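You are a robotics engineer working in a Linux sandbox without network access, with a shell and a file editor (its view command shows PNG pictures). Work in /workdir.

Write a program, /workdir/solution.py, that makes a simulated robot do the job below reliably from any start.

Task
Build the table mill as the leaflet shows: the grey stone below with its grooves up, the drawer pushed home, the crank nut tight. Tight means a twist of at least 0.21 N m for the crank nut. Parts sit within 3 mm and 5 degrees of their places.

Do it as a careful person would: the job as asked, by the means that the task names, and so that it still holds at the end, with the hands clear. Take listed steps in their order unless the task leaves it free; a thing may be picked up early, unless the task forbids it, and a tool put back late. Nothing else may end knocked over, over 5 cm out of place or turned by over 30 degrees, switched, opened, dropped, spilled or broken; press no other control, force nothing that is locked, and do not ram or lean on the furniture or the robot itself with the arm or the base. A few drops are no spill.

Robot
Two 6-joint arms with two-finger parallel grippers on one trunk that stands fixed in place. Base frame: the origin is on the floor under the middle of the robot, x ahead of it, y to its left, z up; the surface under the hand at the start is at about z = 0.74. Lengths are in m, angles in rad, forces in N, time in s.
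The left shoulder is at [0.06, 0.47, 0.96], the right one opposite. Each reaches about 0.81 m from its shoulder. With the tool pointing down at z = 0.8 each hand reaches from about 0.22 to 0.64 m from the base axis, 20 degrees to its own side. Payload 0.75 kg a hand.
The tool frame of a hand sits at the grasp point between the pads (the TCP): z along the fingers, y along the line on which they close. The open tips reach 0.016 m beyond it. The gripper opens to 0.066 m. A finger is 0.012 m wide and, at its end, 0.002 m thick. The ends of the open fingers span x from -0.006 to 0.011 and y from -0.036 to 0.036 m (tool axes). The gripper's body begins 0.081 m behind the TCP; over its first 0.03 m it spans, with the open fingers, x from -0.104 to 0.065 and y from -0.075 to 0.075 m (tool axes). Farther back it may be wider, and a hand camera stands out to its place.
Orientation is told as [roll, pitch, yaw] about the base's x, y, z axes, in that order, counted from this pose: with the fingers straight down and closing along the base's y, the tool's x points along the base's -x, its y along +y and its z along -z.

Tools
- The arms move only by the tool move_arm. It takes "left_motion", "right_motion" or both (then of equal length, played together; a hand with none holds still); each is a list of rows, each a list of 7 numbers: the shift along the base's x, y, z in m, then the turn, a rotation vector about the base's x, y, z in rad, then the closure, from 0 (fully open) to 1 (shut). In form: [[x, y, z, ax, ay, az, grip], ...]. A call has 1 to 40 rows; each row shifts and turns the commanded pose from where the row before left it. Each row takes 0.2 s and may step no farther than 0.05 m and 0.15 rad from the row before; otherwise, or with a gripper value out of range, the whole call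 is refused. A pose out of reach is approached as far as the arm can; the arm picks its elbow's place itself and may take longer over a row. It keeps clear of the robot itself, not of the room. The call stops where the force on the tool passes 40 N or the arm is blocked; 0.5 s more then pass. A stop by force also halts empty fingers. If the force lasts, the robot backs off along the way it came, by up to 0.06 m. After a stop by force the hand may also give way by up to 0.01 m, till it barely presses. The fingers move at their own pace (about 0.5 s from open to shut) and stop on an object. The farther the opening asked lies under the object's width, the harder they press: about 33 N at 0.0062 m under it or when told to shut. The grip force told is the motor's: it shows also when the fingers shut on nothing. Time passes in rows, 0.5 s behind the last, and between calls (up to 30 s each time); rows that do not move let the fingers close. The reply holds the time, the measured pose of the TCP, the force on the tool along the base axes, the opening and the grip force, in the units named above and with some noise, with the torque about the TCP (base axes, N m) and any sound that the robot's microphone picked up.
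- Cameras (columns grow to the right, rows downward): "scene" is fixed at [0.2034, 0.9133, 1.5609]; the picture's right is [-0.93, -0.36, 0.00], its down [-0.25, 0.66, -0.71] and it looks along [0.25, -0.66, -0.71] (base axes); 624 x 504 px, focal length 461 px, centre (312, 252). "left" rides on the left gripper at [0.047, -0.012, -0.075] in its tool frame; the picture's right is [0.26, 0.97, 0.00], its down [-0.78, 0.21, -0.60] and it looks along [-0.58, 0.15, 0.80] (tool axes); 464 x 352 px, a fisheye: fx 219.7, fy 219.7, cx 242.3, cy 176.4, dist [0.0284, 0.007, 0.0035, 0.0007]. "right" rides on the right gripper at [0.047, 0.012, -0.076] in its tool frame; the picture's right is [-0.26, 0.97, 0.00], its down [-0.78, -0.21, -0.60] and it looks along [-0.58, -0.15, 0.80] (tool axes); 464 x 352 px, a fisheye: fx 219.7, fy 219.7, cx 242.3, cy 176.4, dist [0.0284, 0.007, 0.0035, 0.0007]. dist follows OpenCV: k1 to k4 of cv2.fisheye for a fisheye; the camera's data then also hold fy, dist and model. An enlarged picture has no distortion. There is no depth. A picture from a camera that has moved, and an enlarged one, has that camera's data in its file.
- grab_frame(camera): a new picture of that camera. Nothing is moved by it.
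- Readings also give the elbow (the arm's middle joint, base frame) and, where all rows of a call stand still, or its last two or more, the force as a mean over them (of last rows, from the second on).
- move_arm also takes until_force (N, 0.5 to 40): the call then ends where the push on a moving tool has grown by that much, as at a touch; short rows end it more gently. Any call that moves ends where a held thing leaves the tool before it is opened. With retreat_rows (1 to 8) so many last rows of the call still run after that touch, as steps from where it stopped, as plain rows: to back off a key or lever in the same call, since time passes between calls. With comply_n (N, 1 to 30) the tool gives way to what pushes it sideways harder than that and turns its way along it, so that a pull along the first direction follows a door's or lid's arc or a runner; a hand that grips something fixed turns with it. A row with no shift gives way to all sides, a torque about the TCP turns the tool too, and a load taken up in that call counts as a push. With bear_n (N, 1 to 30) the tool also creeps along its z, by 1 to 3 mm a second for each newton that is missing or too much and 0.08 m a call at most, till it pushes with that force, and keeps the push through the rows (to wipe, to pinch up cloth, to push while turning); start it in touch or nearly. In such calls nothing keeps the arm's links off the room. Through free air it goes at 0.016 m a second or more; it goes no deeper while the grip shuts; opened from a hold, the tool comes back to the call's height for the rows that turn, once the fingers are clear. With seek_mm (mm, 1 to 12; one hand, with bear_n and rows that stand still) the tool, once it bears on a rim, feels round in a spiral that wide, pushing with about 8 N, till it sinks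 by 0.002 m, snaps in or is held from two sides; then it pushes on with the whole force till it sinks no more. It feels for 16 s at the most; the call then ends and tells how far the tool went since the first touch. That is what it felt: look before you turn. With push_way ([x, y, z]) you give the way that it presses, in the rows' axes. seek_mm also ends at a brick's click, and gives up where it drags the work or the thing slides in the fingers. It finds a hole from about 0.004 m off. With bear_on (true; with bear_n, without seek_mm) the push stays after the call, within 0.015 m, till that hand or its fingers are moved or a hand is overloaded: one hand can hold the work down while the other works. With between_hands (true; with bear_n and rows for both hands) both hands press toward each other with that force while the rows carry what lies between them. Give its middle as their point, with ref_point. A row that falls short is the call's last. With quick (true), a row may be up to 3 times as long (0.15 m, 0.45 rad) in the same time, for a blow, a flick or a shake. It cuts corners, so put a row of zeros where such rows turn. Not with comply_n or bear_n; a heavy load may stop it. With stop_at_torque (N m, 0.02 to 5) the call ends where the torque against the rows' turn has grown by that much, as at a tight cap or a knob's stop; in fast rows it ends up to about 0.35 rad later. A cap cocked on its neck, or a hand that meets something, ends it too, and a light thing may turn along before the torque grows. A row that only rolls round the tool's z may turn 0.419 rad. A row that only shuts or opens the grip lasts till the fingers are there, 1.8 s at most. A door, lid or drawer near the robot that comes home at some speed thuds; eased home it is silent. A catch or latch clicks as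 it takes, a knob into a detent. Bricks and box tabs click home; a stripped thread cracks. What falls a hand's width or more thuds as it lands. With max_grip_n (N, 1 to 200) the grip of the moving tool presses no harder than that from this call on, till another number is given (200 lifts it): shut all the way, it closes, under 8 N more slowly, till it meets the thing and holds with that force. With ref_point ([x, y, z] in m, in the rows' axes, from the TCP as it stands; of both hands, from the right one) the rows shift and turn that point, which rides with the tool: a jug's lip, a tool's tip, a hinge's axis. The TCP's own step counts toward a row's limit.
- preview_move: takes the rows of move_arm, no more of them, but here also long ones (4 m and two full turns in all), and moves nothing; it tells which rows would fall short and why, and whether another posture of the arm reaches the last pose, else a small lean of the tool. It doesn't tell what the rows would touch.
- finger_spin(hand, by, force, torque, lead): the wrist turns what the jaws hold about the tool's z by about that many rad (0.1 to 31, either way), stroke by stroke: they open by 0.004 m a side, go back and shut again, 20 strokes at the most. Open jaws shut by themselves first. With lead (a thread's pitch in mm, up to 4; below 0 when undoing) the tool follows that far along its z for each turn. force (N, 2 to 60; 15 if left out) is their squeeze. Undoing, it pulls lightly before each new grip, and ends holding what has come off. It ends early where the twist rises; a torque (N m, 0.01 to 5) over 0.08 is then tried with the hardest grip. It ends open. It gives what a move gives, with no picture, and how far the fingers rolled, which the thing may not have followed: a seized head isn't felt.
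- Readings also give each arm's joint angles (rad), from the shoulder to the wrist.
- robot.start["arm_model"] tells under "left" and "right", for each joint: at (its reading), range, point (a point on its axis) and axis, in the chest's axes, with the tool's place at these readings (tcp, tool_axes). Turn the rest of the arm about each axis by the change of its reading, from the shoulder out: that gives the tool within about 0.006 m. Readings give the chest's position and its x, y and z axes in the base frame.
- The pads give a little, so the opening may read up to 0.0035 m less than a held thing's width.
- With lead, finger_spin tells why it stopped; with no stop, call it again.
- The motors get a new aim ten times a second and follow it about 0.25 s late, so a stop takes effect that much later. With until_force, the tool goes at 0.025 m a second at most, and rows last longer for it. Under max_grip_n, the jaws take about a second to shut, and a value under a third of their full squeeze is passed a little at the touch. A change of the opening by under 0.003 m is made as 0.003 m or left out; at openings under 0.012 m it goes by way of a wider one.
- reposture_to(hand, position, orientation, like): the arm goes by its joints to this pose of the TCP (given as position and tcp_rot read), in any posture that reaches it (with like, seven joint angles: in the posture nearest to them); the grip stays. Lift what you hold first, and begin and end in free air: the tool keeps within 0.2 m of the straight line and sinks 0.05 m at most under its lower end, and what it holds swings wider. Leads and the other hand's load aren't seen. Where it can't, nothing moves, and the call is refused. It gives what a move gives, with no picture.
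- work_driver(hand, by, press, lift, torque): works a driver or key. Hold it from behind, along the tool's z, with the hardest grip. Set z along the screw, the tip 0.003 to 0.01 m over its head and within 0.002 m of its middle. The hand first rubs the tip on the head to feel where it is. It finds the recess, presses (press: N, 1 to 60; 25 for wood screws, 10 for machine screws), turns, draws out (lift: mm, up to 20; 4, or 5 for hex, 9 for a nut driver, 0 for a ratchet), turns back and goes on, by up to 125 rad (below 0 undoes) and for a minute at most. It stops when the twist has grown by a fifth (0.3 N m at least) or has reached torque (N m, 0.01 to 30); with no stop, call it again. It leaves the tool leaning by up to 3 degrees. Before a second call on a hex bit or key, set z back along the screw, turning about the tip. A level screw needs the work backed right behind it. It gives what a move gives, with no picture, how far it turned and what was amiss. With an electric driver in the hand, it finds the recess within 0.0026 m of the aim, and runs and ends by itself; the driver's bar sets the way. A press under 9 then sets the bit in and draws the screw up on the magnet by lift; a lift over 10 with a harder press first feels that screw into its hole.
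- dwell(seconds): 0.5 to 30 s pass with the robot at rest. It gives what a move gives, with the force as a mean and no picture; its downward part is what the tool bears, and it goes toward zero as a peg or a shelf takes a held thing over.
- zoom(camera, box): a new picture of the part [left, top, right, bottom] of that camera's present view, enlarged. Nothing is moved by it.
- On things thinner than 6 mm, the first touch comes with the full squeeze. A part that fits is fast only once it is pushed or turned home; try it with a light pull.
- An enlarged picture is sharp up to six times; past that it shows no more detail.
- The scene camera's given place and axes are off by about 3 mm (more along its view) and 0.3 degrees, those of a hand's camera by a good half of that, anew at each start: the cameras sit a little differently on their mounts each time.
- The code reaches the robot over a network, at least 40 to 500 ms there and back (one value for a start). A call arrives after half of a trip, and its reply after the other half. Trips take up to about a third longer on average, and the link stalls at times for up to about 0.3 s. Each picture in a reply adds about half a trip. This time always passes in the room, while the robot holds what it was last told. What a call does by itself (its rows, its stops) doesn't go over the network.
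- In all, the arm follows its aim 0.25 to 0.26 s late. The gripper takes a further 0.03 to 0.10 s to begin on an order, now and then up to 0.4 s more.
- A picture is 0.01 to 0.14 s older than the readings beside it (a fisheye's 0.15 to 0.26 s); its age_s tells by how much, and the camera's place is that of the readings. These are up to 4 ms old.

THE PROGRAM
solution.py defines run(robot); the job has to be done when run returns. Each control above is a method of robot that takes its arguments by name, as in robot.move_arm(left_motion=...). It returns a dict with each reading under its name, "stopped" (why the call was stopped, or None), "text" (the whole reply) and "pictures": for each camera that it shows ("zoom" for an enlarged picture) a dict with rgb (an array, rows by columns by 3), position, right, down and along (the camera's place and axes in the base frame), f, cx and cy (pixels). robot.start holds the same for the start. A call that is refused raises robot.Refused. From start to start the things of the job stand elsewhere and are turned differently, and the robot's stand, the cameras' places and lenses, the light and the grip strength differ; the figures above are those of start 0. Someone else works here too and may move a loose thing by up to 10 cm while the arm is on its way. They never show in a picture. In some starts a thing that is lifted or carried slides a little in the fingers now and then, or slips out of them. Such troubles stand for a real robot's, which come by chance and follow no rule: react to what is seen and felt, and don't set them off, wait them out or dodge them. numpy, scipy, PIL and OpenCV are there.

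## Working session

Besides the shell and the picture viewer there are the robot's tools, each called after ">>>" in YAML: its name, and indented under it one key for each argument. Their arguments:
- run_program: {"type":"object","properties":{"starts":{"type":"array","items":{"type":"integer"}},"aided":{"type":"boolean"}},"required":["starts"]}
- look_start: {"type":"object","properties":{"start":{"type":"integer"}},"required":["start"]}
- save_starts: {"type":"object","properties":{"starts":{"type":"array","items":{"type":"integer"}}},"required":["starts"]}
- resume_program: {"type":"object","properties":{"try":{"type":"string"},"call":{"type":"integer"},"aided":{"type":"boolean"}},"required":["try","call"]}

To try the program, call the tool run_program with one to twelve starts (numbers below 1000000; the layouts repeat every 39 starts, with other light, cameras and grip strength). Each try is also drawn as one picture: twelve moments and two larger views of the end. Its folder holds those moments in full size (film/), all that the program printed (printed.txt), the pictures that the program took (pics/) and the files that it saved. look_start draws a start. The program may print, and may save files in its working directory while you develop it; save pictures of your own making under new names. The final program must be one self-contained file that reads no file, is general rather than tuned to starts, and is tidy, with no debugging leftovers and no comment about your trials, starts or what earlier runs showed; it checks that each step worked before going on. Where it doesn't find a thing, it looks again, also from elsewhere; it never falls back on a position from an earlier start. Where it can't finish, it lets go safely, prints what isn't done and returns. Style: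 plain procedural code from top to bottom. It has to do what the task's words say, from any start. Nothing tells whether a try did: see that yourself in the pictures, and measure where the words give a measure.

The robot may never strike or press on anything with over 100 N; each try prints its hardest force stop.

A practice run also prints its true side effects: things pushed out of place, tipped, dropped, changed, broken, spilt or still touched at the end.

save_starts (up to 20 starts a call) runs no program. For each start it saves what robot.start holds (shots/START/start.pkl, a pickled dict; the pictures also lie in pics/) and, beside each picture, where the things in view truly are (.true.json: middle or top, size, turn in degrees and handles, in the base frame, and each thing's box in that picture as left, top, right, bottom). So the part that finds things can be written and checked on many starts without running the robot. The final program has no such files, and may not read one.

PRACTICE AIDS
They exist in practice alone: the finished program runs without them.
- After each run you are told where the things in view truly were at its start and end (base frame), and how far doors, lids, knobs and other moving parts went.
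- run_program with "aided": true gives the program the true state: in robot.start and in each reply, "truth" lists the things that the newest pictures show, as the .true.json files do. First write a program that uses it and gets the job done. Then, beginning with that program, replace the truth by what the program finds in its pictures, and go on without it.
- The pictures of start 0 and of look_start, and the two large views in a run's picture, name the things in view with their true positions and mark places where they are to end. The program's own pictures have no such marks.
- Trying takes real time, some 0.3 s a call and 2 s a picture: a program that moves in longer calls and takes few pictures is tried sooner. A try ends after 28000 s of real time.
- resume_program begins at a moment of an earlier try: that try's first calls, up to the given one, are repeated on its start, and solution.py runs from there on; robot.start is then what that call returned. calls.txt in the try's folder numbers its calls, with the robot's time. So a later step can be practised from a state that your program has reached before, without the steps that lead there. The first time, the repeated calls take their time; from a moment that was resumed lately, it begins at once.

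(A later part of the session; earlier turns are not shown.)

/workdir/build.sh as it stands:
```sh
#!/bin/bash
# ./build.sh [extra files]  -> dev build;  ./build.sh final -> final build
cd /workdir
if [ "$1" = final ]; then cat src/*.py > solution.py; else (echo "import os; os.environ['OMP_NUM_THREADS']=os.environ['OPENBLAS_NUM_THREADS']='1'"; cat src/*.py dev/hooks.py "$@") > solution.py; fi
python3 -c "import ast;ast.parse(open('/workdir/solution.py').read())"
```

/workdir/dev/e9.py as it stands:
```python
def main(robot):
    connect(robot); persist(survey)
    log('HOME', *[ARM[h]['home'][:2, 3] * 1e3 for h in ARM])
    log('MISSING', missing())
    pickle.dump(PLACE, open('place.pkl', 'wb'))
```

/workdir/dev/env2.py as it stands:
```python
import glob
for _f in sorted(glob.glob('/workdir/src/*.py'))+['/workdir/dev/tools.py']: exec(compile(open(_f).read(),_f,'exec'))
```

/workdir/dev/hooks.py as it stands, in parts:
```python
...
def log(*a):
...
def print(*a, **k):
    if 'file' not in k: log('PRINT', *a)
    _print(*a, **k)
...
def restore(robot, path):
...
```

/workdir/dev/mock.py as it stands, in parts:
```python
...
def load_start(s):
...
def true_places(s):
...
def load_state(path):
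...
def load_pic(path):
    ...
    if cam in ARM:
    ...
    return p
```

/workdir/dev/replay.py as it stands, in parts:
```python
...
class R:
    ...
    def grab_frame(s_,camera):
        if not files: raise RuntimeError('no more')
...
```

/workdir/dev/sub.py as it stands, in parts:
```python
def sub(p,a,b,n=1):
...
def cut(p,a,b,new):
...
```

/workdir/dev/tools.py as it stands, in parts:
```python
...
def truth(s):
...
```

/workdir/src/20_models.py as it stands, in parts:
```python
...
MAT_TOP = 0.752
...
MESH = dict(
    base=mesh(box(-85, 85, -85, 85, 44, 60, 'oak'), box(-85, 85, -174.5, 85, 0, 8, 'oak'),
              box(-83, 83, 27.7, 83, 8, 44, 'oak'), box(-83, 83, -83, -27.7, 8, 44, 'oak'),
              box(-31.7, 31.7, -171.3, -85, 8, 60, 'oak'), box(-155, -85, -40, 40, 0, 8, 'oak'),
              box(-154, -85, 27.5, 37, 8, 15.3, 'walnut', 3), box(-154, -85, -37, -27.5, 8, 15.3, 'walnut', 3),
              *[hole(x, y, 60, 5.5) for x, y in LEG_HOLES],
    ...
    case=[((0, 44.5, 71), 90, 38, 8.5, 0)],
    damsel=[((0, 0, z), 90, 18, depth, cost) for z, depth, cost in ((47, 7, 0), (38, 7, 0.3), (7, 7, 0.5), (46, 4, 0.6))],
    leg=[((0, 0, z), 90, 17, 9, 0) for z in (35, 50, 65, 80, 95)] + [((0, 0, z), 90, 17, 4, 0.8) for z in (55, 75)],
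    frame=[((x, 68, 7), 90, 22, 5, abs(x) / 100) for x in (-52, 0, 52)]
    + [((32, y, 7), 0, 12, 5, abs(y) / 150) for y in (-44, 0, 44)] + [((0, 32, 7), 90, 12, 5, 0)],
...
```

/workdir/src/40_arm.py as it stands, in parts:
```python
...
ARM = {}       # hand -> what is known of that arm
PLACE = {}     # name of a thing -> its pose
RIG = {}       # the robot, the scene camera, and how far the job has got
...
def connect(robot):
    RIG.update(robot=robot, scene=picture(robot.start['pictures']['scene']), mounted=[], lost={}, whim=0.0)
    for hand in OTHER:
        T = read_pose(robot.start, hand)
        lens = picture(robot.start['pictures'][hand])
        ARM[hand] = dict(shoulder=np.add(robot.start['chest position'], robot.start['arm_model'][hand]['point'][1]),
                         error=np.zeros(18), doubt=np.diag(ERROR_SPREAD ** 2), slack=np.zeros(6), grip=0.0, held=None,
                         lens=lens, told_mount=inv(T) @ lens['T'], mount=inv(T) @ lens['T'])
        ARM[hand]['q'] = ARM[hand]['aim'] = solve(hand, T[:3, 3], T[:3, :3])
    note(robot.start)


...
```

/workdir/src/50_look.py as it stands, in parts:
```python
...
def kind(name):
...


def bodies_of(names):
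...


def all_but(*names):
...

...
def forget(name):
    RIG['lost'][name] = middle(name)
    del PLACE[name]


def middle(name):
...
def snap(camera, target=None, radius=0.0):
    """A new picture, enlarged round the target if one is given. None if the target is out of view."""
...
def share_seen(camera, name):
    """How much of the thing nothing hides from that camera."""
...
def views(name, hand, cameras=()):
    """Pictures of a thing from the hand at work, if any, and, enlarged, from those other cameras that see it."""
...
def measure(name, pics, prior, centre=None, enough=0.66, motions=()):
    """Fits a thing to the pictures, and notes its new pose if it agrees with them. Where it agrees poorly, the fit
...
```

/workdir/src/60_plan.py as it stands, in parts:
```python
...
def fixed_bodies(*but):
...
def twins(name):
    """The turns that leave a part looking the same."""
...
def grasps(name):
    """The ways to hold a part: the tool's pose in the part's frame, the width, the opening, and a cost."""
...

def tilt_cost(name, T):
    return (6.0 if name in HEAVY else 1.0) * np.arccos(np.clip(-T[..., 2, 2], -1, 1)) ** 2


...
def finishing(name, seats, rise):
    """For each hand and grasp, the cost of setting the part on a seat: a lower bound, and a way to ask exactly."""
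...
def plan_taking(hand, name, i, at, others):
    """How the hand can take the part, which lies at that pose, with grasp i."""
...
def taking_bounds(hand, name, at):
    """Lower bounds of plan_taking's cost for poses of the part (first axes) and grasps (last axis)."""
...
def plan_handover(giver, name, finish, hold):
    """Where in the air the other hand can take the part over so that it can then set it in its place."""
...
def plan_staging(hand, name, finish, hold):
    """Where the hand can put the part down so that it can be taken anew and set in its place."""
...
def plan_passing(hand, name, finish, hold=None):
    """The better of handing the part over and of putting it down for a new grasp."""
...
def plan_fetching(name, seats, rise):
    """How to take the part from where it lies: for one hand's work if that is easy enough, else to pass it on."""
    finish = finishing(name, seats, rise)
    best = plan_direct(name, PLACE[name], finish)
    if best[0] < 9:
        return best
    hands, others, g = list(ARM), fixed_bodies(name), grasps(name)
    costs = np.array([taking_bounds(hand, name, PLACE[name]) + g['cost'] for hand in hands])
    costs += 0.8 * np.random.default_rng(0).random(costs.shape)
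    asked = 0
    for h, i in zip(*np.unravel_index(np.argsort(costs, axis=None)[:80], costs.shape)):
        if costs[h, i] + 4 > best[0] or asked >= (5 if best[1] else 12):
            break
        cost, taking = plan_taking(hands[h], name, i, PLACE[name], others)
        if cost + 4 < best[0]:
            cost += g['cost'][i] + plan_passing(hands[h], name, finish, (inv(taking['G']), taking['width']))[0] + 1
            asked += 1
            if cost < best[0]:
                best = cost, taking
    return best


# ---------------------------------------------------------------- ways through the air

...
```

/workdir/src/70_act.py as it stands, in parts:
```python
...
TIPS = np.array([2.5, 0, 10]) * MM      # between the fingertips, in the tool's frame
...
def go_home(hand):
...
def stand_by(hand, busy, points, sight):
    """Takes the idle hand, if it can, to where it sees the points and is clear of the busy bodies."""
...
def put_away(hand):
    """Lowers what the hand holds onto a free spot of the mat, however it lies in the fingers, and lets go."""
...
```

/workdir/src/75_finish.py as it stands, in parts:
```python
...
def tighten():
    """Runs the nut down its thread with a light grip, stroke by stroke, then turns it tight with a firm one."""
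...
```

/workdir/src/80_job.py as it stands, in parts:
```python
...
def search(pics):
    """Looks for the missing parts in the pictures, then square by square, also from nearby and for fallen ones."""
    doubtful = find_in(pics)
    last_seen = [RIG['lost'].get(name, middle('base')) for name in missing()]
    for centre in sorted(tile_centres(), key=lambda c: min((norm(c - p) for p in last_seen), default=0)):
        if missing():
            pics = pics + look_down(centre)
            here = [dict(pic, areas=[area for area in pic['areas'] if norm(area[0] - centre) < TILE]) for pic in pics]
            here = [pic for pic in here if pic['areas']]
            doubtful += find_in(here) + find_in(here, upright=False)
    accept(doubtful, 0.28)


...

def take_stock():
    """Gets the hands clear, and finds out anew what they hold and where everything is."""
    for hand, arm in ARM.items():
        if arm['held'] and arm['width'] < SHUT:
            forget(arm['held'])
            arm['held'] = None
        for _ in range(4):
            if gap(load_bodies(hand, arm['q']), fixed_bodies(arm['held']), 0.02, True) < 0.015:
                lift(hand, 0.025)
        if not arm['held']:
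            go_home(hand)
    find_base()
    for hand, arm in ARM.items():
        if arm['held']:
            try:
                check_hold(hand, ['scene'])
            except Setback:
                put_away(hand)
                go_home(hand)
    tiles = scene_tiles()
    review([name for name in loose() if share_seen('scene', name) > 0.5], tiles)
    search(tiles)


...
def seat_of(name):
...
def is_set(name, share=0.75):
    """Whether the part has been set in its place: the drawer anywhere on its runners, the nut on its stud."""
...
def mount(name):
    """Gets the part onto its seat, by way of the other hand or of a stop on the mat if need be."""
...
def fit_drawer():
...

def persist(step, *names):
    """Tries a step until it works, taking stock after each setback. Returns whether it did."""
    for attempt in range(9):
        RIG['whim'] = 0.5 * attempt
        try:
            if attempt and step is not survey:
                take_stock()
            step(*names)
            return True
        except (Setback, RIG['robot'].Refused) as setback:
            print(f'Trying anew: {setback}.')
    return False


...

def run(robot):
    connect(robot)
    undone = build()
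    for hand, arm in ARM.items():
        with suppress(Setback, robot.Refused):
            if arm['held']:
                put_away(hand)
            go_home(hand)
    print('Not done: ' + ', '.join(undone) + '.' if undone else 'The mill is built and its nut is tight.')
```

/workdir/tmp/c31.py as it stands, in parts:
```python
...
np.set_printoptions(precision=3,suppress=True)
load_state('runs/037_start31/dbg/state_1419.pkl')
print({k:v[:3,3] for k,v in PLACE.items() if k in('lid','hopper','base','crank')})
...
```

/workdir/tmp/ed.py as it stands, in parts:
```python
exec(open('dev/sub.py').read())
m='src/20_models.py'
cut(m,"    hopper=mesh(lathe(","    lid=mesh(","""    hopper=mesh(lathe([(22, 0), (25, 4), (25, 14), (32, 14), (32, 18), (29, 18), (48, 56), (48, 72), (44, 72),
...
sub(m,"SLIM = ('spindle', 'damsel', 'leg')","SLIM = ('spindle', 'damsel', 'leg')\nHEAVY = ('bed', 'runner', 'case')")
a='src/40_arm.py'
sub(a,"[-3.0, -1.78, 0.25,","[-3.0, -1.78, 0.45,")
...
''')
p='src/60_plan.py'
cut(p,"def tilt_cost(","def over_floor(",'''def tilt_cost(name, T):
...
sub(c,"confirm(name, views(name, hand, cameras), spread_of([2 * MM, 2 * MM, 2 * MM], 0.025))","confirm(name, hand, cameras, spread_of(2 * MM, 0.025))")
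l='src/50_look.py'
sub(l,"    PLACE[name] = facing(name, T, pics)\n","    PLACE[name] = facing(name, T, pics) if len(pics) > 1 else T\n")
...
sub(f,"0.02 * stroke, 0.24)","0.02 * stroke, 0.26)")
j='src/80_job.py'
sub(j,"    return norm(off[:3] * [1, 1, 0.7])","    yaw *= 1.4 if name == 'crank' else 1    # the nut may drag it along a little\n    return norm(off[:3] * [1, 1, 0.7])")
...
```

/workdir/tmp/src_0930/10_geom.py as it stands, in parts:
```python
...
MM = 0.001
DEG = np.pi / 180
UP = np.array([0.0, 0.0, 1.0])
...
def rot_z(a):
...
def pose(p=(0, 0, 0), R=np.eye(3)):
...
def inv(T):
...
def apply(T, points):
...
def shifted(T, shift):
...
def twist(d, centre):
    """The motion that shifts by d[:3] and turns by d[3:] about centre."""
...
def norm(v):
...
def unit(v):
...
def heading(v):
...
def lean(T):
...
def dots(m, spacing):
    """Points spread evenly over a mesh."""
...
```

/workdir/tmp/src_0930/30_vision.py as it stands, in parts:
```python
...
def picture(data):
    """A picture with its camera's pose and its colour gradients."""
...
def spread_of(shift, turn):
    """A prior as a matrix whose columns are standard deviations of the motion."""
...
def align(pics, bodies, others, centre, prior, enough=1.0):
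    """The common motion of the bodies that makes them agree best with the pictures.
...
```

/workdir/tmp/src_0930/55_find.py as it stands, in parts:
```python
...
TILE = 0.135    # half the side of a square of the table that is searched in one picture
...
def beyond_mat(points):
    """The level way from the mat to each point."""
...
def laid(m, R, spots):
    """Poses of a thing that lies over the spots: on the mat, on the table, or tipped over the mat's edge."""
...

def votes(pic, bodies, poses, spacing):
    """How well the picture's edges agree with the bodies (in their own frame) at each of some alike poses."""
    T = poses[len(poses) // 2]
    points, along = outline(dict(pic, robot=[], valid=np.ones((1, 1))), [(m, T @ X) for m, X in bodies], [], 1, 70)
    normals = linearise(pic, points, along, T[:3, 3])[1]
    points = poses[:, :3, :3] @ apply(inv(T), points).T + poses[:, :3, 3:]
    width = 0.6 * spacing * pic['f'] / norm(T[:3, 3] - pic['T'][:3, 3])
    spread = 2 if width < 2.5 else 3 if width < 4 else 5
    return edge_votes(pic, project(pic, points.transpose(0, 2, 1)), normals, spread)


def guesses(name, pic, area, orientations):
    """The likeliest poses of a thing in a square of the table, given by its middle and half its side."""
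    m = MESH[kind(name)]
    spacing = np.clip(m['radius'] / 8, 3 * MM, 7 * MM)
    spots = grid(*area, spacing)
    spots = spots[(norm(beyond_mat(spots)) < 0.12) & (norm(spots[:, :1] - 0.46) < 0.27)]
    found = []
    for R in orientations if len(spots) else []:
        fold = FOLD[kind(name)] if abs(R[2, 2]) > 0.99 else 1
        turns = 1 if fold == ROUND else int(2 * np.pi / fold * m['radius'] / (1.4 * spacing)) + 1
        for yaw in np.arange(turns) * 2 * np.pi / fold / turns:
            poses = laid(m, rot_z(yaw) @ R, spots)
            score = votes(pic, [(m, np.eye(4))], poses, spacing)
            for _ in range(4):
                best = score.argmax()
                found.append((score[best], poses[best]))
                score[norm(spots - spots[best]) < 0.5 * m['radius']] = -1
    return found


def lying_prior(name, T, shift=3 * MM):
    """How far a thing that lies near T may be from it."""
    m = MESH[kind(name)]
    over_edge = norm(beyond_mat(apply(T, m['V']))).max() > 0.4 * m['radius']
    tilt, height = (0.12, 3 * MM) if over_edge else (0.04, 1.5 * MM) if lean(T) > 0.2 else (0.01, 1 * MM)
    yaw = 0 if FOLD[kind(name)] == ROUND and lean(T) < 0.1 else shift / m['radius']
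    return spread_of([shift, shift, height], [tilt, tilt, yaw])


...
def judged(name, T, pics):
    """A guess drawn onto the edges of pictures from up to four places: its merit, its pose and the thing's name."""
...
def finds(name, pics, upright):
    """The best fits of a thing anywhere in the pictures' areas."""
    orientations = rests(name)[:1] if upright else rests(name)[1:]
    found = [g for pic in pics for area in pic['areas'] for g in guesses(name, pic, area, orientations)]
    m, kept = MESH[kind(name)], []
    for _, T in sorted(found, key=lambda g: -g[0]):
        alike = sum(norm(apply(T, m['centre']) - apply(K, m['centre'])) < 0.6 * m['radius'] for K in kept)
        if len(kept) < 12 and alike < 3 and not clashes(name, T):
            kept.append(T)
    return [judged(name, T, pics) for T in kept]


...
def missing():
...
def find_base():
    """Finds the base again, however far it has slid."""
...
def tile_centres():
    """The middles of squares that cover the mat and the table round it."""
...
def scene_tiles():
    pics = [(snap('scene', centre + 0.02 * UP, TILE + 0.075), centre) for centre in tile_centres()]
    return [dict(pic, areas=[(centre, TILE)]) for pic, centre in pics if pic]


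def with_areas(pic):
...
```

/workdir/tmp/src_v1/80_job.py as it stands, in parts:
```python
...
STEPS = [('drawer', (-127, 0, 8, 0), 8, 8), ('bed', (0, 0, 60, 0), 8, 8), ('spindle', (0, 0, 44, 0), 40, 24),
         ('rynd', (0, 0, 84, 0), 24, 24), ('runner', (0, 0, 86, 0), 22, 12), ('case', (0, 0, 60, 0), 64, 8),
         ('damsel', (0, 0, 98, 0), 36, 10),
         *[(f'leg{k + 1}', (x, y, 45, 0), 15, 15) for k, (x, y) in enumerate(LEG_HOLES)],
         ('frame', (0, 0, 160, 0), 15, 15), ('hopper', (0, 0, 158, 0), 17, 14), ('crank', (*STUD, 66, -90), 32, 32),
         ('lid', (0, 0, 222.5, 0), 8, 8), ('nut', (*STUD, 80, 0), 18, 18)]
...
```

```bash
cd /workdir; export OMP_NUM_THREADS=1 OPENBLAS_NUM_THREADS=1; grep -nE "> mount|check_base|Setback|PRINT|take_stock" runs/037_start31/log.txt | tail -40 | cut -c1-170; cat dev/pics.py
```

```text
1422:[1599 2154 401] > take_stock
1425:[1604 2162 402]  check_base 0.51/700 [-0.2 0 -0.5]
1430:[1614 2162 403] > mount lid
1501:[1718 2281 413]  check_base 0.54/700 [0.1 0.2 0.6]
1518:[1741 2325 420]   ! Setback the left arm stopped in row 4 (left hand): the force on the tool passed its limit at 40 N (the readings are from after the stop)
1519:[1741 2325 420]  ! Setback the left arm stopped in row 4 (left hand): the force on the tool passed its limit at 40 N (the readings are from after the stop)
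1520:[1741 2325 420] PRINT Trying anew: the left arm stopped in row 4 (left hand): the force on the tool passed its limit at 40 N (the readings are from after the stop).
1521:[1741 2325 420] > take_stock
1524:[1745 2334 421]  check_base 0.53/700 [0 0 0.1]
1529:[1755 2334 421] > mount lid
1546:[1777 2362 423]   ! Setback the left arm stopped in row 2 (left hand): the force on the tool passed its limit at 40 N (the readings are from after the stop)
1547:[1777 2362 423]  ! Setback the left arm stopped in row 2 (left hand): the force on the tool passed its limit at 40 N (the readings are from after the stop)
1548:[1777 2362 423] PRINT Trying anew: the left arm stopped in row 2 (left hand): the force on the tool passed its limit at 40 N (the readings are from after the stop).
1549:[1777 2362 423] > take_stock
1552:[1781 2370 424]  check_base 0.52/700 [0 0.1 -0.1]
1557:[1791 2370 424] > mount lid
1566:[1812 2406 426]  > take_stock
1571:[1821 2423 427]   check_base 0.53/700 [-0.1 0 0.2]
1606:[1875 2500 438]   ! Setback the left arm stopped in row 3 (left hand): the force on the tool passed its limit at 40 N (the readings are from after the stop)
1607:[1875 2500 438]  ! Setback the left arm stopped in row 3 (left hand): the force on the tool passed its limit at 40 N (the readings are from after the stop)
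1608:[1875 2500 438] PRINT Trying anew: the left arm stopped in row 3 (left hand): the force on the tool passed its limit at 40 N (the readings are from after the stop).
1609:[1875 2500 438] > take_stock
1612:[1879 2507 438]  check_base 0.51/700 [0.1 0 0.1]
1617:[1889 2507 440] > mount lid
1649:[1938 2565 445]   ! Setback the left arm stopped in row 3 (left hand): the force on the tool passed its limit at 40 N (the readings are from after the stop)
1650:[1938 2565 445]  ! Setback the left arm stopped in row 3 (left hand): the force on the tool passed its limit at 40 N (the readings are from after the stop)
1651:[1938 2565 445] PRINT Trying anew: the left arm stopped in row 3 (left hand): the force on the tool passed its limit at 40 N (the readings are from after the stop).
1652:[1938 2565 445] > take_stock
1655:[1942 2572 445]  check_base 0.52/700 [0.2 -0.1 -1.3]
1660:[1952 2572 447] > mount lid
1692:[2003 2632 452]   ! Setback the left arm stopped in row 3 (left hand): the force on the tool passed its limit at 40 N (the readings are from after the stop)
1693:[2003 2632 452]  ! Setback the left arm stopped in row 3 (left hand): the force on the tool passed its limit at 40 N (the readings are from after the stop)
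1694:[2003 2632 452] PRINT Trying anew: the left arm stopped in row 3 (left hand): the force on the tool passed its limit at 40 N (the readings are from after the stop).
1695:[2003 2632 452] > take_stock
1698:[2009 2642 453]  check_base 0.52/700 [0.2 -0.1 -0.3]
1703:[2019 2642 454] > mount lid
1735:[2070 2702 459]   ! Setback the left arm stopped in row 3 (left hand): the force on the tool passed its limit at 40 N (the readings are from after the stop)
1736:[2070 2702 459]  ! Setback the left arm stopped in row 3 (left hand): the force on the tool passed its limit at 40 N (the readings are from after the stop)
1737:[2070 2702 459] PRINT Trying anew: the left arm stopped in row 3 (left hand): the force on the tool passed its limit at 40 N (the readings are from after the stop).
1747:[2092 2748 461] PRINT Not done: lid, nut.
import sys,os,re
# usage: pics.py rundir call... -> picture files of these calls (or the next picture call)
d=sys.argv[1]
calls=[l.split() for l in open(d+'/calls.txt') if l[0].isdigit()]
pc=[int(c[0]) for c in calls if c[-1] in('grab_frame','zoom')]
fs=sorted((f for f in os.listdir(d+'/pics') if f.endswith('.png') and int(f.split('_')[0])>0),key=lambda f:int(f.split('_')[0]))
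off=len(fs)-len(pc)
for a in sys.argv[2:]:
    k=next(i for i,c in enumerate(pc) if c>=int(a)); print(d+'/pics/'+fs[k+off],end=' ')
```

```bash
cd /workdir; export OMP_NUM_THREADS=1 OPENBLAS_NUM_THREADS=1; grep -nE "> mount|check_base|Setback|take_stock" runs/037_start31/log.txt | sed -n '20,42p' | cut -c1-150
cat > tmp/insp2.py <<'E'
exec(open('dev/mock.py').read())
import glob,re,subprocess
d='runs/037_start31'
L=open(d+'/log.txt').read().split('\n')
for i,l in enumerate(L):
    m=re.match(r'\[(\d+) .*> take_stock',l)
    if m and int(m[1])>1500:
        load_state(f'{d}/dbg/state_{m[1]}.pkl')
        n=re.match(r'\[(\d+)',next(x for x in L[i:] if 'check_base' in x))[1]
        f=subprocess.run(['python3','dev/pics.py',d,n],capture_output=True,text=True).stdout.split()[0]
        p=load_pic(f); p['T']=RIG['scene']['T']; p['robot']=[]
        out=[]
        for n in RIG['mounted']:
            fit=align([p],[(MESH[kind(n)],PLACE[n])],all_but(n),middle(n),spread_of(1*MM,.01),0)
            if fit['count']>10: out.append('%s %.2f/%d'%(n,fit['score'],fit['count']))
        print(m[1],f,*out)
E
python3 tmp/insp2.py
```

```text
353:[354 594 153]  check_base 0.72/700 [0 0 -0.2]
371:[364 605 158] > mount spindle
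423:[432 692 173]  check_base 0.68/700 [-0.1 -0.1 -0.1]
424:[432 692 173] > mount rynd
486:[501 765 181]  check_base 0.69/700 [0 0.1 0.2]
487:[501 765 181] > mount runner
538:[558 831 187]  check_base 0.68/700 [0 -0.1 -0.3]
539:[558 831 187] > mount case
590:[621 906 197]  check_base 0.67/700 [0 0 0.1]
591:[621 906 197] > mount damsel
681:[727 1043 240]  check_base 0.70/700 [0.3 0.1 0.2]
682:[727 1043 240] > mount leg1
749:[806 1138 247]  check_base 0.72/700 [0 0 -0.3]
750:[806 1138 247] > mount leg2
817:[886 1231 258]   ! Setback the leg is not where it should be
818:[886 1231 258]  ! Setback the leg is not where it should be
820:[886 1231 258] > take_stock
823:[889 1246 259]  check_base 0.67/700 [0.2 -0.2 -1.8]
834:[899 1259 267] > mount leg2
906:[984 1360 287]  check_base 0.66/680 [-0.4 -0.2 -1.3]
907:[984 1360 287] > mount leg3
917:[993 1381 294]   ! Setback the leg has moved
918:[993 1381 294]  ! Setback the leg has moved
1531 runs/037_start31/pics/1600_zoom.png drawer 0.56/74 case 0.69/649 leg2 0.84/120 leg3 0.61/119 leg4 0.84/116 frame 0.55/648 hopper 0.09/547 crank 0.56/92
1599 runs/037_start31/pics/1669_zoom.png drawer 0.67/89 case 0.70/649 leg2 0.85/120 leg3 0.62/120 leg4 0.86/118 frame 0.55/648 hopper 0.08/548 crank 0.55/90
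1741 runs/037_start31/pics/1811_zoom.png drawer 0.59/73 case 0.71/645 leg2 0.82/120 leg3 0.64/129 leg4 0.83/119 frame 0.57/649 hopper 0.10/508 crank 0.55/90
1777 runs/037_start31/pics/1847_zoom.png drawer 0.60/73 case 0.71/645 leg2 0.83/120 leg3 0.65/119 leg4 0.83/119 frame 0.57/648 hopper 0.10/501 crank 0.54/90
1812 runs/037_start31/pics/1888_zoom.png drawer 0.64/85 case 0.70/645 leg2 0.84/120 leg3 0.71/120 leg4 0.86/119 frame 0.57/644 hopper 0.11/541 crank 0.53/90
1875 runs/037_start31/pics/1946_zoom.png drawer 0.57/74 case 0.70/645 leg2 0.84/120 leg3 0.63/121 leg4 0.85/119 frame 0.56/643 hopper 0.11/529 crank 0.53/90
1938 runs/037_start31/pics/2010_zoom.png drawer 0.54/72 case 0.71/645 leg2 0.87/118 leg3 0.64/121 leg4 0.84/119 frame 0.56/642 hopper 0.10/535 crank 0.54/92
2003 runs/037_start31/pics/2077_zoom.png drawer 0.58/73 case 0.71/646 leg2 0.87/118 leg3 0.65/129 leg4 0.87/118 frame 0.57/643 hopper 0.11/537 crank 0.54/93
```

```bash
cd /workdir; cp -r src tmp/src_0945; cat dev/sub.py; python3 - <<'E'
exec(open('dev/sub.py').read())
J='src/80_job.py'; F='src/55_find.py'
sub(J,'''def take_stock():
''','''def inspect():
    """Strikes off a mounted part that the scene camera misses, unless a closer look shows it in its place."""
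    pic = snap('scene', apply(PLACE['base'], [-0.02, -0.03, 0.1]), 0.19)
    for name in RIG['mounted'][::-1]:
        fit = align([pic], bodies_of([name]), all_but(name), middle(name), spread_of(1 * MM, 0.01), 0)
        if fit['count'] >= 40 and fit['score'] < 0.33 and share_seen('scene', name) > 0.12:
            hand = min(ARM, key=lambda h: bool(ARM[h]['held']))
            stand_by(hand, [], apply(PLACE[name], dots(MESH[kind(name)], 0.012)), unit(middle(name) - pic['T'][:3, 3]))
            if not measure(name, views(name, hand, ['scene']), spread_of(2 * MM, 0.025)):
                forget(name)
            if not is_set(name, 1.1):
                RIG['mounted'].remove(name)
                return


def take_stock():
''')
sub(J,'''    find_base()
    for hand, arm in ARM.items():
        if arm['held']:
            try:''','''    find_base()
    inspect()
    for hand, arm in ARM.items():
        if arm['held']:
            try:''')
cut(J,'def persist(step, *names):','def run(robot):','''def undone():
    return [name for name in STEPS if name not in RIG['mounted']] + ([] if RIG['tight'] else ['tightening'])


def next_step():
    """Does the first of the leaflet's steps that is still to be done, and looks the mill over."""
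    name = undone()[0]
    for hand, arm in ARM.items():
        if arm['held'] not in (None, name):
            put_away(hand)
    if name == 'tightening':
        tighten()
        RIG['tight'] = True
        for hand in ARM:
            go_home(hand)
    else:
        fit_drawer() if name == 'drawer' else mount(name)
        RIG['mounted'].append(name)
    inspect()


def persist(step):
    """Tries a step until it works, taking stock after each setback. Returns whether it did."""
    for attempt in range(9):
        RIG['whim'] = 0.5 * attempt
        try:
            if attempt and step is not survey:
                take_stock()
            if undone():
                step()
            return True
        except (Setback, RIG['robot'].Refused) as setback:
            print(f'Trying anew: {setback}.')
    return False


''')
s=open(J).read()
s=s[:s.index('def run(robot):')]+'''def run(robot):
    connect(robot)
    for step in [survey] + [next_step] * (len(STEPS) + 8):
        if not undone() or not persist(step):
            break
    for hand, arm in ARM.items():
        with suppress(Setback, robot.Refused):
            if arm['held']:
                put_away(hand)
            go_home(hand)
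    print('Not done: ' + ', '.join(undone()) + '.' if undone() else 'The mill is built and its nut is tight.')
'''
open(J,'w').write(s)
sub('src/40_arm.py',"mounted=[], lost={}, whim=0.0)","mounted=[], tight=False, lost={}, whim=0.0)")
sub(F,'''def votes(pic, bodies''','''def mill_heights(spots, reach):
    """How high over the mat the mill is, at most, within that reach of each spot."""
    points = np.concatenate([apply(T, dots(m, 8 * MM)) for m, T in bodies_of(['base'] + RIG['mounted'])])
    near = cKDTree(points[:, :2]).query_ball_point(spots[:, :2], reach)
    return np.array([points[i, 2].max(initial=MAT_TOP) for i in near]) - MAT_TOP


def votes(pic, bodies''')
sub(F,'''        for yaw in np.arange(turns) * 2 * np.pi / fold / turns:
            poses = laid(m, rot_z(yaw) @ R, spots)
''','''        heights = mill_heights(spots, max(0.4 * np.ptp(m['V'] @ R[:2].T, axis=0).min(), 6 * MM))
        for yaw in np.arange(turns) * 2 * np.pi / fold / turns:
            poses = shifted(laid(m, rot_z(yaw) @ R, spots), heights[:, None] * UP)
''')
sub(F,'''    over_edge = norm(beyond_mat(apply(T, m['V']))).max() > 0.4 * m['radius']
    tilt, height = (0.12, 3 * MM) if over_edge else''','''    V = apply(T, m['V'])
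    uneven = norm(beyond_mat(V)).max() > 0.4 * m['radius'] or lean(T) > 0.2 and V[:, 2].min() > MAT_TOP + 5 * MM
    tilt, height = (0.12, 3 * MM) if uneven else''')
sub(F,'''    pics = [(snap('scene', centre + 0.02 * UP, TILE + 0.075), centre) for centre in tile_centres()]
''','''    pics = [(snap('scene', centre + 0.02 * UP, TILE + 0.075), centre) for centre in tile_centres()]
    if RIG['mounted']:
        pics.append((snap('scene', PLACE['base'][:3, 3] + 0.11 * UP, TILE + 0.09), PLACE['base'][:3, 3]))
''')
E
grep -n "def shifted" -A6 src/10_geom.py; cat tmp/t2.py; cat dev/replay.py | head -60
```

```text
def sub(p,a,b,n=1):
    p='/workdir/'+p; s=open(p).read(); assert a in s,(p,a); open(p,'w').write(s.replace(a,b,n))
def cut(p,a,b,new):
    p='/workdir/'+p; s=open(p).read(); i=s.index(a); j=len(s) if b is None else s.index(b,i); open(p,'w').write(s[:i]+new+s[j:])
50:def shifted(T, shift):
51-    T = T.copy()
52-    T[..., :3, 3] += shift
53-    return T
54-
55-
56-def twist(d, centre):
exec(open('dev/mock.py').read())
def tl(T): return round(np.degrees(np.arccos(-T[2,2])))
only=[a for a in sys.argv[1:] if not a.isdigit()]
for s in [int(a) for a in sys.argv[1:] if a.isdigit()]:
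    load_start(s); PLACE.update(true_places(s)); out=[]
    for name,(_,rise,_) in STEPS.items():
        if name not in PLACE: continue
        seat=seat_of(name); seats=seat@twins(name); t=time.time(); rise=rise*MM+.02
        if not only or kind(name) in only:
            cost,tk=plan_fetching(name,seats,rise); txt=f'{name}:{cost:.1f}'
            if tk:
                h=tk['hand']; txt+=f" {h[0]}{tl(PLACE[name]@tk['G'])}"; hold=inv(tk['G']),tk['width']
                c,p=plan_setting(h,name,seats,rise,hold)
                if c>12:
                    c,p=plan_passing(h,name,finishing(name,seats,rise),hold)
                    if p and 'taking' in p: txt+=f" >H{tl(seat@p['taking']['G'])}"
                    elif p: txt+=f" >S{(p['seat'][:2,3]*1e3).round().astype(int)}"
            out.append(txt+(f' ({time.time()-t:.0f}s)' if time.time()-t>4 else ''))
        PLACE[name]=seat if name!='drawer' else seat@pose([.069,0,0])
    if not only or 'strokes' in only:
        t=time.time()
        try:
            r=plan_strokes(); out.append(f"strokes {r[0][0]} tilt {tl(r[1])} az {np.degrees(heading(r[1][:3,2])):.0f} camz {r[1][2,0]:.2f} ({time.time()-t:.0f}s)")
        except Setback as e: out.append(str(e))
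    print(s,' | '.join(out),flush=True)
import os,sys,glob,json,pickle
os.environ['OMP_NUM_THREADS']=os.environ['OPENBLAS_NUM_THREADS']='1'
import numpy as np
from PIL import Image
d=os.path.abspath(sys.argv[1]); s=int(d.split('start')[-1])
out=f'/workdir/tmp/re_start{s}'; os.makedirs(out,exist_ok=True); os.chdir(out)
exec(open('/workdir/solution.py').read())
def load(f):
    j=json.load(open(f)); j['rgb']=np.array(Image.open(f[:-5]+'.png').convert('RGB')); return j
files=sorted(f for f in glob.glob(d+'/pics/*.json') if 'true' not in f and '/000_' not in f)
class R:
    Refused=ValueError
    start=pickle.load(open(f'/workdir/shots/{s}/start.pkl','rb'))
    def move_arm(s_,**k):
        r=dict(stopped=None,text='')
        for h,a in ARM.items():
            q=a['aim']-a['slack'] if h+'_motion' in k else a['q']
            T=chain(h,q)[0]
            r[h+'_position']=T[:3,3]; r[h+'_tcp_rot']=Rotation.from_matrix(T[:3,:3]@TOOL_DOWN.T).as_euler('xyz'); r[h+'_width']=0.066*(1-a['grip']); r[h+'_wrist_force']=r[h+'_ft_torque']=[0,0,0]
        return r
    def grab_frame(s_,camera):
        if not files: raise RuntimeError('no more')
        return dict(pictures={camera:load(files.pop(0))},text='')
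    def zoom(s_,camera,box): return dict(pictures=dict(zoom=load(files.pop(0))),text='')
connect(Proxy(R()))
try: survey()
except RuntimeError as e: log('stopped',e)
log('END'); pickle.dump(PLACE,open('place.pkl','wb'))
```

```bash
cd /workdir; export OMP_NUM_THREADS=1 OPENBLAS_NUM_THREADS=1; python3 - <<'E'
exec(open('dev/sub.py').read())
sub('src/50_look.py',"""    RIG['lost'][name] = middle(name)
    del PLACE[name]
""","""    RIG['lost'][name] = PLACE.pop(name)
""")
sub('src/80_job.py',"[RIG['lost'].get(name, middle('base')) for name in missing()]","[RIG['lost'].get(name, PLACE['base'])[:3, 3] for name in missing()]")
sub('src/55_find.py','''    return [judged(name, T, pics) for T in kept]
''','''    if name in RIG['lost']:
        kept.append(RIG['lost'][name])
    return [judged(name, T, pics) for T in kept]
''')
sub('src/55_find.py','"""The best fits of a thing anywhere in the pictures\' areas."""','"""The best fits of a thing anywhere in the pictures\' areas, and where it was last seen."""')
E
./build.sh; cat > tmp/d19.py <<'E'
exec(open('dev/mock.py').read())
def tl(T): return round(np.degrees(np.arccos(-T[2,2])))
load_start(19); PLACE.update(true_places(19))
for name in STEPS:
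    if name=='damsel': break
    PLACE[name]=seat_of(name) if name!='drawer' else seat_of(name)@pose([.069,0,0])
name='damsel'; print(PLACE[name].round(3), ARM['left']['shoulder'])
g=grasps(name); others=fixed_bodies(name)
b=taking_bounds('left',name,PLACE[name]); print(np.sort(b)[:10], len(b))
seat=seat_of(name); fin=finishing(name,seat@twins(name),.056)
for i in np.argsort(b)[:25]:
    c,tk=plan_taking('left',name,i,PLACE[name],others)
    print(i,round(b[i],1),round(c,1),(g['G'][i][:3,3]*1e3).round(),g['G'][i][:3,2].round(2), tk and tl(PLACE[name]@tk['G']), tk and round(plan_passing('left',name,fin,(inv(tk['G']),tk['width']))[0],1))
E
python3 tmp/d19.py
```

```text
[[-0.13   0.343  0.93   0.506]
 [ 0.36  -0.858  0.366  0.604]
 [ 0.924  0.383 -0.012  0.749]
 [ 0.     0.     0.     1.   ]] [0.06   0.4697 0.9601]
[0.0847 0.0847 0.1064 0.1064 0.123  0.123  0.1281 0.1281 0.1355 0.1355] 384
265 0.1 inf [ 9.  0. 10.] [-1.  0. -0.] None None
216 0.1 inf [-9.  0. 10.] [ 1. -0. -0.] None None
214 0.1 inf [-9. -0.  8.] [ 0.99 -0.    0.13] None None
267 0.1 inf [ 9. -0.  8.] [-0.99  0.    0.13] None None
118 0.1 inf [-9. -0. 39.] [ 0.99 -0.    0.13] None None
171 0.1 inf [ 9. -0. 39.] [-0.99  0.    0.13] None None
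310 0.1 2.9 [-12.  -0.  47.] [ 0.99 -0.    0.13] 10 inf
363 0.1 2.9 [12. -0. 47.] [-0.99  0.    0.13] 10 inf
22 0.1 inf [-9.  0. 48.] [ 0.99 -0.    0.13] None None
75 0.1 inf [ 9. -0. 48.] [-0.99  0.    0.13] None None
120 0.2 inf [-9. -0. 40.] [ 1. -0. -0.] None None
169 0.2 inf [ 9. -0. 40.] [-1.  0. -0.] None None
218 0.2 inf [-9.  0. 11.] [ 0.99 -0.   -0.13] None None
263 0.2 inf [ 9. -0. 11.] [-0.99  0.   -0.13] None None
312 0.2 2.3 [-12.  -0.  48.] [ 1. -0. -0.] 8 inf
361 0.2 2.3 [12. -0. 48.] [-1.  0. -0.] 8 inf
73 0.2 inf [ 9. -0. 50.] [-1.  0. -0.] None None
24 0.2 inf [-9.  0. 50.] [ 1. -0. -0.] None None
308 0.2 3.8 [-12.  -0.  45.] [ 0.97 -0.    0.26] 16 inf
365 0.2 3.8 [12. -0. 45.] [-0.97  0.    0.26] 16 inf
77 0.2 inf [ 9. -0. 47.] [-0.97  0.    0.26] None None
20 0.2 inf [-9.  0. 47.] [ 0.97 -0.    0.26] None None
116 0.2 inf [-9. -0. 38.] [ 0.97 -0.    0.26] None None
173 0.2 inf [ 9. -0. 38.] [-0.97  0.    0.26] None None
269 0.3 inf [9. 0. 7.] [-0.97  0.    0.26] None None
```

```bash
cd /workdir; export OMP_NUM_THREADS=1 OPENBLAS_NUM_THREADS=1; python3 - <<'E'
exec(open('dev/sub.py').read())
cut('src/60_plan.py','    asked = 0\n','# ---------------------------------------------------------------- ways through','''    asked, useless = 0, np.zeros(costs.shape, bool)
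    for h, i in zip(*np.unravel_index(np.argsort(costs, axis=None)[:400], costs.shape)):
        if costs[h, i] + 4 > best[0] or asked >= (5 if best[1] else 14):
            break
        if useless[h, i]:
            continue
        cost, taking = plan_taking(hands[h], name, i, PLACE[name], others)
        if cost + 4 < best[0]:
            cost += g['cost'][i] + plan_passing(hands[h], name, finish, (inv(taking['G']), taking['width']))[0] + 1
            asked += 1
            useless[h] |= alike(name, i) & (cost > 16)
            if cost < best[0]:
                best = cost, taking
    return best


''')
sub('src/60_plan.py','''def tilt_cost(name, T):''','''def alike(name, i):
    """Which grasps are much the same as grasp i."""
    G = grasps(name)['G']
    off = G - twins(name)[:, None] @ G[i]
    return ((norm(off[..., :3, 3]) < 0.014) & (norm(off[..., :3, 2]) < 0.3) & (norm(off[..., :3, 0]) < 1)).any(0)


def tilt_cost(name, T):''')
E
./build.sh; cat >> tmp/d19.py <<'E'
T0=PLACE['damsel']; c=apply(T0,MESH['damsel']['centre'])
for yaw in range(0,360,45):
    PLACE['damsel']=twist(np.r_[0,0,0,0,0,yaw*DEG],c)@T0; t=time.time()
    cost,tk=plan_fetching(name,seat@twins(name),.056)
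    p=tk and plan_passing(tk['hand'],name,fin,(inv(tk['G']),tk['width']))[1]
    print('yaw',yaw,round(np.degrees(heading(PLACE['damsel'][:3,2]))),round(cost,1),tk and (tl(PLACE[name]@tk['G']),(tk['G'][:3,3]*1e3).round()),p and ('H' if 'taking' in p else 'S'),round(time.time()-t))
E
python3 tmp/d19.py | tail -8
```

```text
yaw 0 22 inf None None 12
yaw 45 67 8.1 (24, array([10.,  3., 53.])) S 9
yaw 90 112 inf None None 12
yaw 135 157 inf None None 12
yaw 180 -158 13.8 (24, array([ 9.,  5., 53.])) S 18
yaw 225 -113 inf None None 12
yaw 270 -68 7.8 (24, array([10.,  3., 53.])) S 8
yaw 315 -23 inf None None 12
```

```bash
cd /workdir; export OMP_NUM_THREADS=1 OPENBLAS_NUM_THREADS=1; cat > tmp/d19.py <<'E'
exec(open('dev/mock.py').read())
def tl(T): return round(np.degrees(np.arccos(-T[2,2])))
load_start(19); PLACE.update(true_places(19))
for name in STEPS:
    if name=='damsel': break
    PLACE[name]=seat_of(name) if name!='drawer' else seat_of(name)@pose([.069,0,0])
name='damsel'
g=grasps(name); others=fixed_bodies(name)
seat=seat_of(name); fin=finishing(name,seat@twins(name),.056)
T0=PLACE['damsel']; c=apply(T0,MESH['damsel']['centre'])
print([t for t in truth(19) if 'damsel' in t['name']], PLACE['mat'][:3,3])
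for yaw in map(int,sys.argv[1:]):
  PLACE['damsel']=twist(np.r_[0,0,0,0,0,(yaw-22)*DEG],c)@T0
  b=taking_bounds('left',name,PLACE[name]); seen=np.zeros(len(b),bool); print('heading',yaw)
  for i in np.argsort(b):
    if seen[i] or b[i]>8: continue
    cst,tk=plan_taking('left',name,i,PLACE[name],others)
    if not tk: continue
    seen|=alike(name,i); hold=(inv(tk['G']),tk['width'])
    print(i,round(b[i],1),round(cst,1),(apply(g['G'][i],TIPS)*1e3).round()[2],g['G'][i][2,2].round(2),g['G'][i][2,0].round(2), tl(PLACE[name]@tk['G']), 'H',round(plan_handover('left',name,fin,hold)[0],1),'S',round(plan_staging('left',name,fin,hold)[0],1))
E
python3 tmp/d19.py 90 -90
```

```text
[{'name': 'brass damsel', 'centre': [0.532, 0.614, 0.749], 'size': [0.019, 0.019, 0.055], 'yaw': 179.0, 'tilt': 91, 'foot_top_z': [0.737, 0.762]}] [0.525 0.155 0.752]
heading 90
361 0.1 2.3 46.0 -0.0 -1.0 8 H inf S inf
360 0.2 2.4 46.0 -0.0 1.0 8 H inf S inf
307 0.3 3.8 45.0 0.38 0.92 23 H inf S inf
355 0.4 4.0 47.0 -0.38 -0.92 24 H inf S 2.8
heading -90
360 0.1 2.3 46.0 -0.0 1.0 8 H inf S inf
361 0.2 2.3 46.0 -0.0 -1.0 8 H inf S inf
307 0.3 3.8 45.0 0.38 0.92 23 H inf S inf
355 0.3 3.9 47.0 -0.38 -0.92 24 H inf S 2.8
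```

View /workdir/shots/19/pics/000_scene.png

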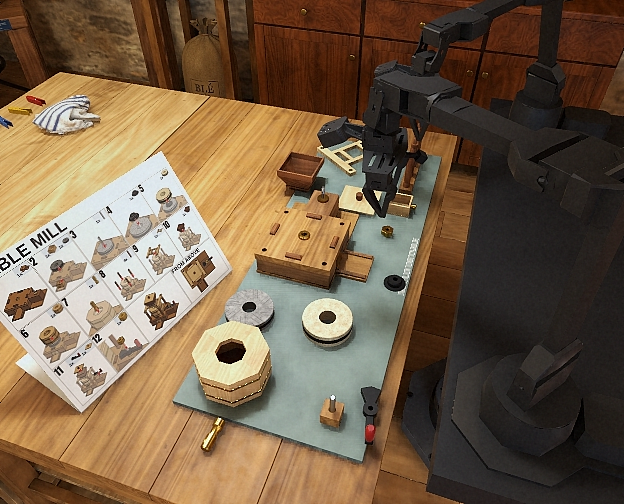

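```bash
cd /workdir; export OMP_NUM_THREADS=1 OPENBLAS_NUM_THREADS=1; python3 - <<'E'
exec(open('dev/sub.py').read())
sub('src/20_models.py',"""    damsel=[((0, 0, z), 90, 18, depth, cost) for z, depth, cost in ((47, 7, 0), (38, 7, 0.3), (7, 7, 0.5), (46, 4, 0.6))],
""","""    damsel=[((0, 0, z), 90, 18, depth, cost)
            for z, depth, cost in ((47, 7, 0), (38, 7, 0.3), (7, 7, 0.5), (46, 4, 0.6), (45, 2, 1.3), (6, 3, 1.3))],
""")
E
./build.sh; python3 tmp/d19.py 90 -90 0 180 | cut -c1-80; python3 tmp/t2.py 19 14 0 damsel
```

```text
[{'name': 'brass damsel', 'centre': [0.532, 0.614, 0.749], 'size': [0.019, 0.019
heading 90
457 0.1 1.1 45.0 -0.0 -1.0 8 H inf S inf
504 0.1 1.4 6.0 -0.0 -1.0 8 H 13.1 S inf
505 0.2 1.4 6.0 -0.0 1.0 8 H 12.8 S inf
456 0.2 1.2 45.0 -0.0 1.0 8 H inf S inf
403 0.3 2.0 43.0 0.38 0.92 23 H inf S inf
547 0.3 2.4 7.0 -0.38 -0.92 24 H 14.2 S inf
463 0.4 2.6 43.0 0.38 -0.92 23 H inf S inf
414 0.4 2.1 47.0 -0.38 -0.92 24 H inf S 2.8
546 0.5 3.3 7.0 -0.38 0.92 24 H 13.5 S inf
415 0.6 2.9 47.0 -0.38 0.92 24 H inf S inf
heading -90
552 0.1 1.4 6.0 -0.0 1.0 8 H 12.8 S inf
456 0.1 1.1 45.0 -0.0 1.0 8 H inf S inf
457 0.2 1.2 45.0 -0.0 -1.0 8 H inf S inf
553 0.2 1.4 6.0 -0.0 -1.0 8 H 13.2 S inf
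403 0.3 2.0 43.0 0.38 0.92 23 H inf S inf
414 0.3 2.1 47.0 -0.38 -0.92 24 H inf S 2.8
547 0.4 2.5 7.0 -0.38 -0.92 24 H 13.7 S inf
499 0.4 2.4 5.0 0.38 0.92 23 H 12.6 S inf
415 0.4 2.7 47.0 -0.38 0.92 24 H inf S inf
546 0.4 3.2 7.0 -0.38 0.92 24 H 13.3 S inf
463 0.5 2.7 43.0 0.38 -0.92 23 H inf S inf
559 0.5 3.3 5.0 0.38 -0.92 23 H 12.5 S inf
heading 0
504 0.1 1.3 6.0 -0.0 -1.0 8 H 13.2 S inf
406 0.1 1.4 44.0 0.13 -0.99 10 H inf S inf
559 0.5 3.3 5.0 0.38 -0.92 23 H 12.7 S inf
501 0.5 2.4 5.0 0.26 0.97 16 H 12.6 S inf
405 0.6 2.2 44.0 0.26 0.97 16 H inf S inf
465 0.7 3.9 43.0 0.5 -0.87 30 H inf S inf
510 0.9 3.2 7.0 -0.38 -0.92 24 H 13.7 S inf
399 1.0 4.1 43.0 0.61 0.79 37 H inf S inf
562 1.0 4.5 4.0 0.61 0.79 37 H 12.7 S inf
550 1.0 3.7 6.0 -0.13 0.99 11 H 13.1 S inf
412 1.1 2.9 46.0 -0.26 -0.97 17 H inf S 4.6
454 2.2 4.2 46.0 -0.13 0.99 11 H inf S inf
513 6.7 11.9 8.0 -0.5 0.87 32 H 13.9 S inf
heading 180
456 0.1 1.1 45.0 -0.0 1.0 8 H inf S inf
507 0.1 1.8 6.0 -0.13 0.99 11 H 13.1 S inf
412 0.5 2.1 46.0 -0.26 -0.97 17 H inf S 4.6
415 0.5 3.0 47.0 -0.38 0.92 24 H inf S inf
508 0.6 2.6 7.0 -0.26 -0.97 17 H 13.4 S inf
544 0.7 4.7 8.0 -0.5 0.87 32 H 13.6 S inf
366 0.8 4.4 45.0 0.38 0.92 23 H inf S inf
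363 1.0 4.7 46.0 0.13 -0.99 10 H inf S inf
514 1.0 4.6 8.0 -0.61 -0.79 39 H 15.2 S inf
418 1.1 4.2 47.0 -0.61 -0.79 39 H inf S 1.9
501 1.1 3.0 5.0 0.26 0.97 16 H 12.6 S inf
502 2.1 4.3 6.0 0.13 -0.99 10 H 13.0 S inf
400 6.4 10.9 43.0 0.5 -0.87 30 H inf S inf
19 damsel:16.8 l8 >H68 (26s)
14 damsel:5.4 l39
0 damsel:0.7 l15
```

```bash
cd /workdir; grep -nE "> mount|Setback|take_stock" runs/037_start31/log.txt | sed -n '20,36p' | cut -c1-150; ls dev; cat build.sh; ls runs/037_start31/dbg/*.pkl | tr '\n' ' ' | sed 's#runs/037_start31/dbg/state_##g'
```

```text
682:[727 1043 240] > mount leg1
750:[806 1138 247] > mount leg2
817:[886 1231 258]   ! Setback the leg is not where it should be
818:[886 1231 258]  ! Setback the leg is not where it should be
820:[886 1231 258] > take_stock
834:[899 1259 267] > mount leg2
907:[984 1360 287] > mount leg3
917:[993 1381 294]   ! Setback the leg has moved
918:[993 1381 294]  ! Setback the leg has moved
920:[993 1381 294] > take_stock
932:[1007 1397 296] > mount leg3
1040:[1129 1541 317] > mount leg4
1093:[1188 1620 332] > mount frame
1169:[1272 1742 348] > mount hopper
1245:[1356 1857 364] > mount crank
1299:[1417 1948 381] > mount lid
1333:[1466 2017 388]   ! Setback the left arm stopped in row 3 (left hand): the force on the tool passed its limit at 40 N (the readings are from afte
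e1.py
e2.py
e3.py
e4.py
e5.py
e6.py
e7.py
e8.py
e9.py
env.py
env2.py
hooks.py
lib0.py
mock.py
models0.py
mont.py
par.json
photo.py
pics.py
replay.py
sub.py
surv.py
tools.py
#!/bin/bash
# ./build.sh [extra files]  -> dev build;  ./build.sh final -> final build
cd /workdir
if [ "$1" = final ]; then cat src/*.py > solution.py; else (echo "import os; os.environ['OMP_NUM_THREADS']=os.environ['OPENBLAS_NUM_THREADS']='1'"; cat src/*.py dev/hooks.py "$@") > solution.py; fi
python3 -c "import ast;ast.parse(open('/workdir/solution.py').read())"
1007.pkl 1009.pkl 1026.pkl 1069.pkl 1087.pkl 1129.pkl 1131.pkl 1147.pkl 116.pkl 1188.pkl 1190.pkl 1206.pkl 1235.pkl 1272.pkl 1274.pkl 1293.pkl 1321.pkl 1356.pkl 1358.pkl 1376.pkl 141.pkl 1417.pkl 1419.pkl 143.pkl 1437.pkl 1466.pkl 1481.pkl 1483.pkl 1531.pkl 1546.pkl 1548.pkl 1599.pkl 1614.pkl 1616.pkl 162.pkl 1718.pkl 1741.pkl 1755.pkl 1757.pkl 1777.pkl 1791.pkl 1793.pkl 1812.pkl 1829.pkl 1850.pkl 1875.pkl 1889.pkl 1891.pkl 191.pkl 1938.pkl 1952.pkl 1954.pkl 2003.pkl 2019.pkl 2021.pkl 2070.pkl 209.pkl 2092.pkl 240.pkl 263.pkl 295.pkl 297.pkl 309.pkl 33.pkl 336.pkl 338.pkl 35.pkl 350.pkl 364.pkl 366.pkl 383.pkl 432.pkl 434.pkl 453.pkl 48.pkl 501.pkl 503.pkl 521.pkl 558.pkl 560.pkl 579.pkl 59.pkl 61.pkl 621.pkl 623.pkl 640.pkl 727.pkl 729.pkl 746.pkl 806.pkl 808.pkl 82.pkl 826.pkl 886.pkl 899.pkl 902.pkl 923.pkl 984.pkl 986.pkl 993.pkl 
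```

```bash
cd /workdir; cat > dev/r1.py <<'E'


def main(robot):
    connect(robot); restore(robot, '/workdir/runs/037_start31/dbg/state_1417.pkl'); RIG.update(lost={}, tight=False)
    for h in ARM: ARM[h]['lens'] = picture(robot.grab_frame(camera=h)['pictures'][h]); ARM[h].setdefault('sag', np.zeros(6))
    RIG['scene'] = dict(picture(robot.grab_frame(camera='scene')['pictures']['scene']), T=RIG['scene']['T'])
    inspect()
    for _ in range(2):
        if not persist(next_step): break
    print(undone())
E
sed -i 's/^    connect(robot); restore/    restore/' dev/r1.py; grep -n "def main" -A8 dev/e9.py dev/e8.py | head -30; sed -n '1415,1420p' runs/037_start31/calls.txt; head -3 runs/037_start31/calls.txt; grep -rn "restore(" tmp/*.py dev/*.py | head -5
```

```text
dev/e9.py:1:def main(robot):
dev/e9.py-2-    connect(robot); persist(survey)
dev/e9.py-3-    log('HOME', *[ARM[h]['home'][:2, 3] * 1e3 for h in ARM])
dev/e9.py-4-    log('MISSING', missing())
dev/e9.py-5-    pickle.dump(PLACE, open('place.pkl', 'wb'))
--
dev/e8.py:1:def main(robot):
dev/e8.py-2-    S = int(os.getcwd().split('start')[-1]); cond = CONDS[S]
dev/e8.py-3-    connect(robot); survey()
dev/e8.py-4-    class Stop(Exception): pass
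dev/e8.py-5-    global relax
dev/e8.py-6-    keep = relax; name = 'leg1'; STEPS[name] = STEPS['leg4']
dev/e8.py-7-    def relax(h, j=1):
dev/e8.py-8-        if not np.isscalar(j) and norm((PLACE[name] - seat_of(name))[:2, 3]) < 0.01: raise Stop
dev/e8.py-9-        keep(h, j)
1415 1948.8 s zoom
1416 1949.2 s zoom
1417 1951.7 s zoom
1418 1952.1 s zoom
1419 1952.4 s zoom
1420 1958.7 s move_arm
1 5.2 s move_arm
2 10.5 s move_arm
3 10.6 s grab_frame
dev/e4.py:7:    restore(robot, '/workdir/runs/029_start0/dbg/state_1339.pkl')
dev/e6.py:2:    restore(robot, '/workdir/runs/025_start0/dbg/state_1098.pkl')
dev/e7.py:2:    restore(robot, '/workdir/runs/032_start3/dbg/state_547.pkl')
dev/hooks.py:116:def restore(robot, path):
dev/r1.py:4:    restore(robot, '/workdir/runs/037_start31/dbg/state_1417.pkl'); RIG.update(lost={}, tight=False)
```

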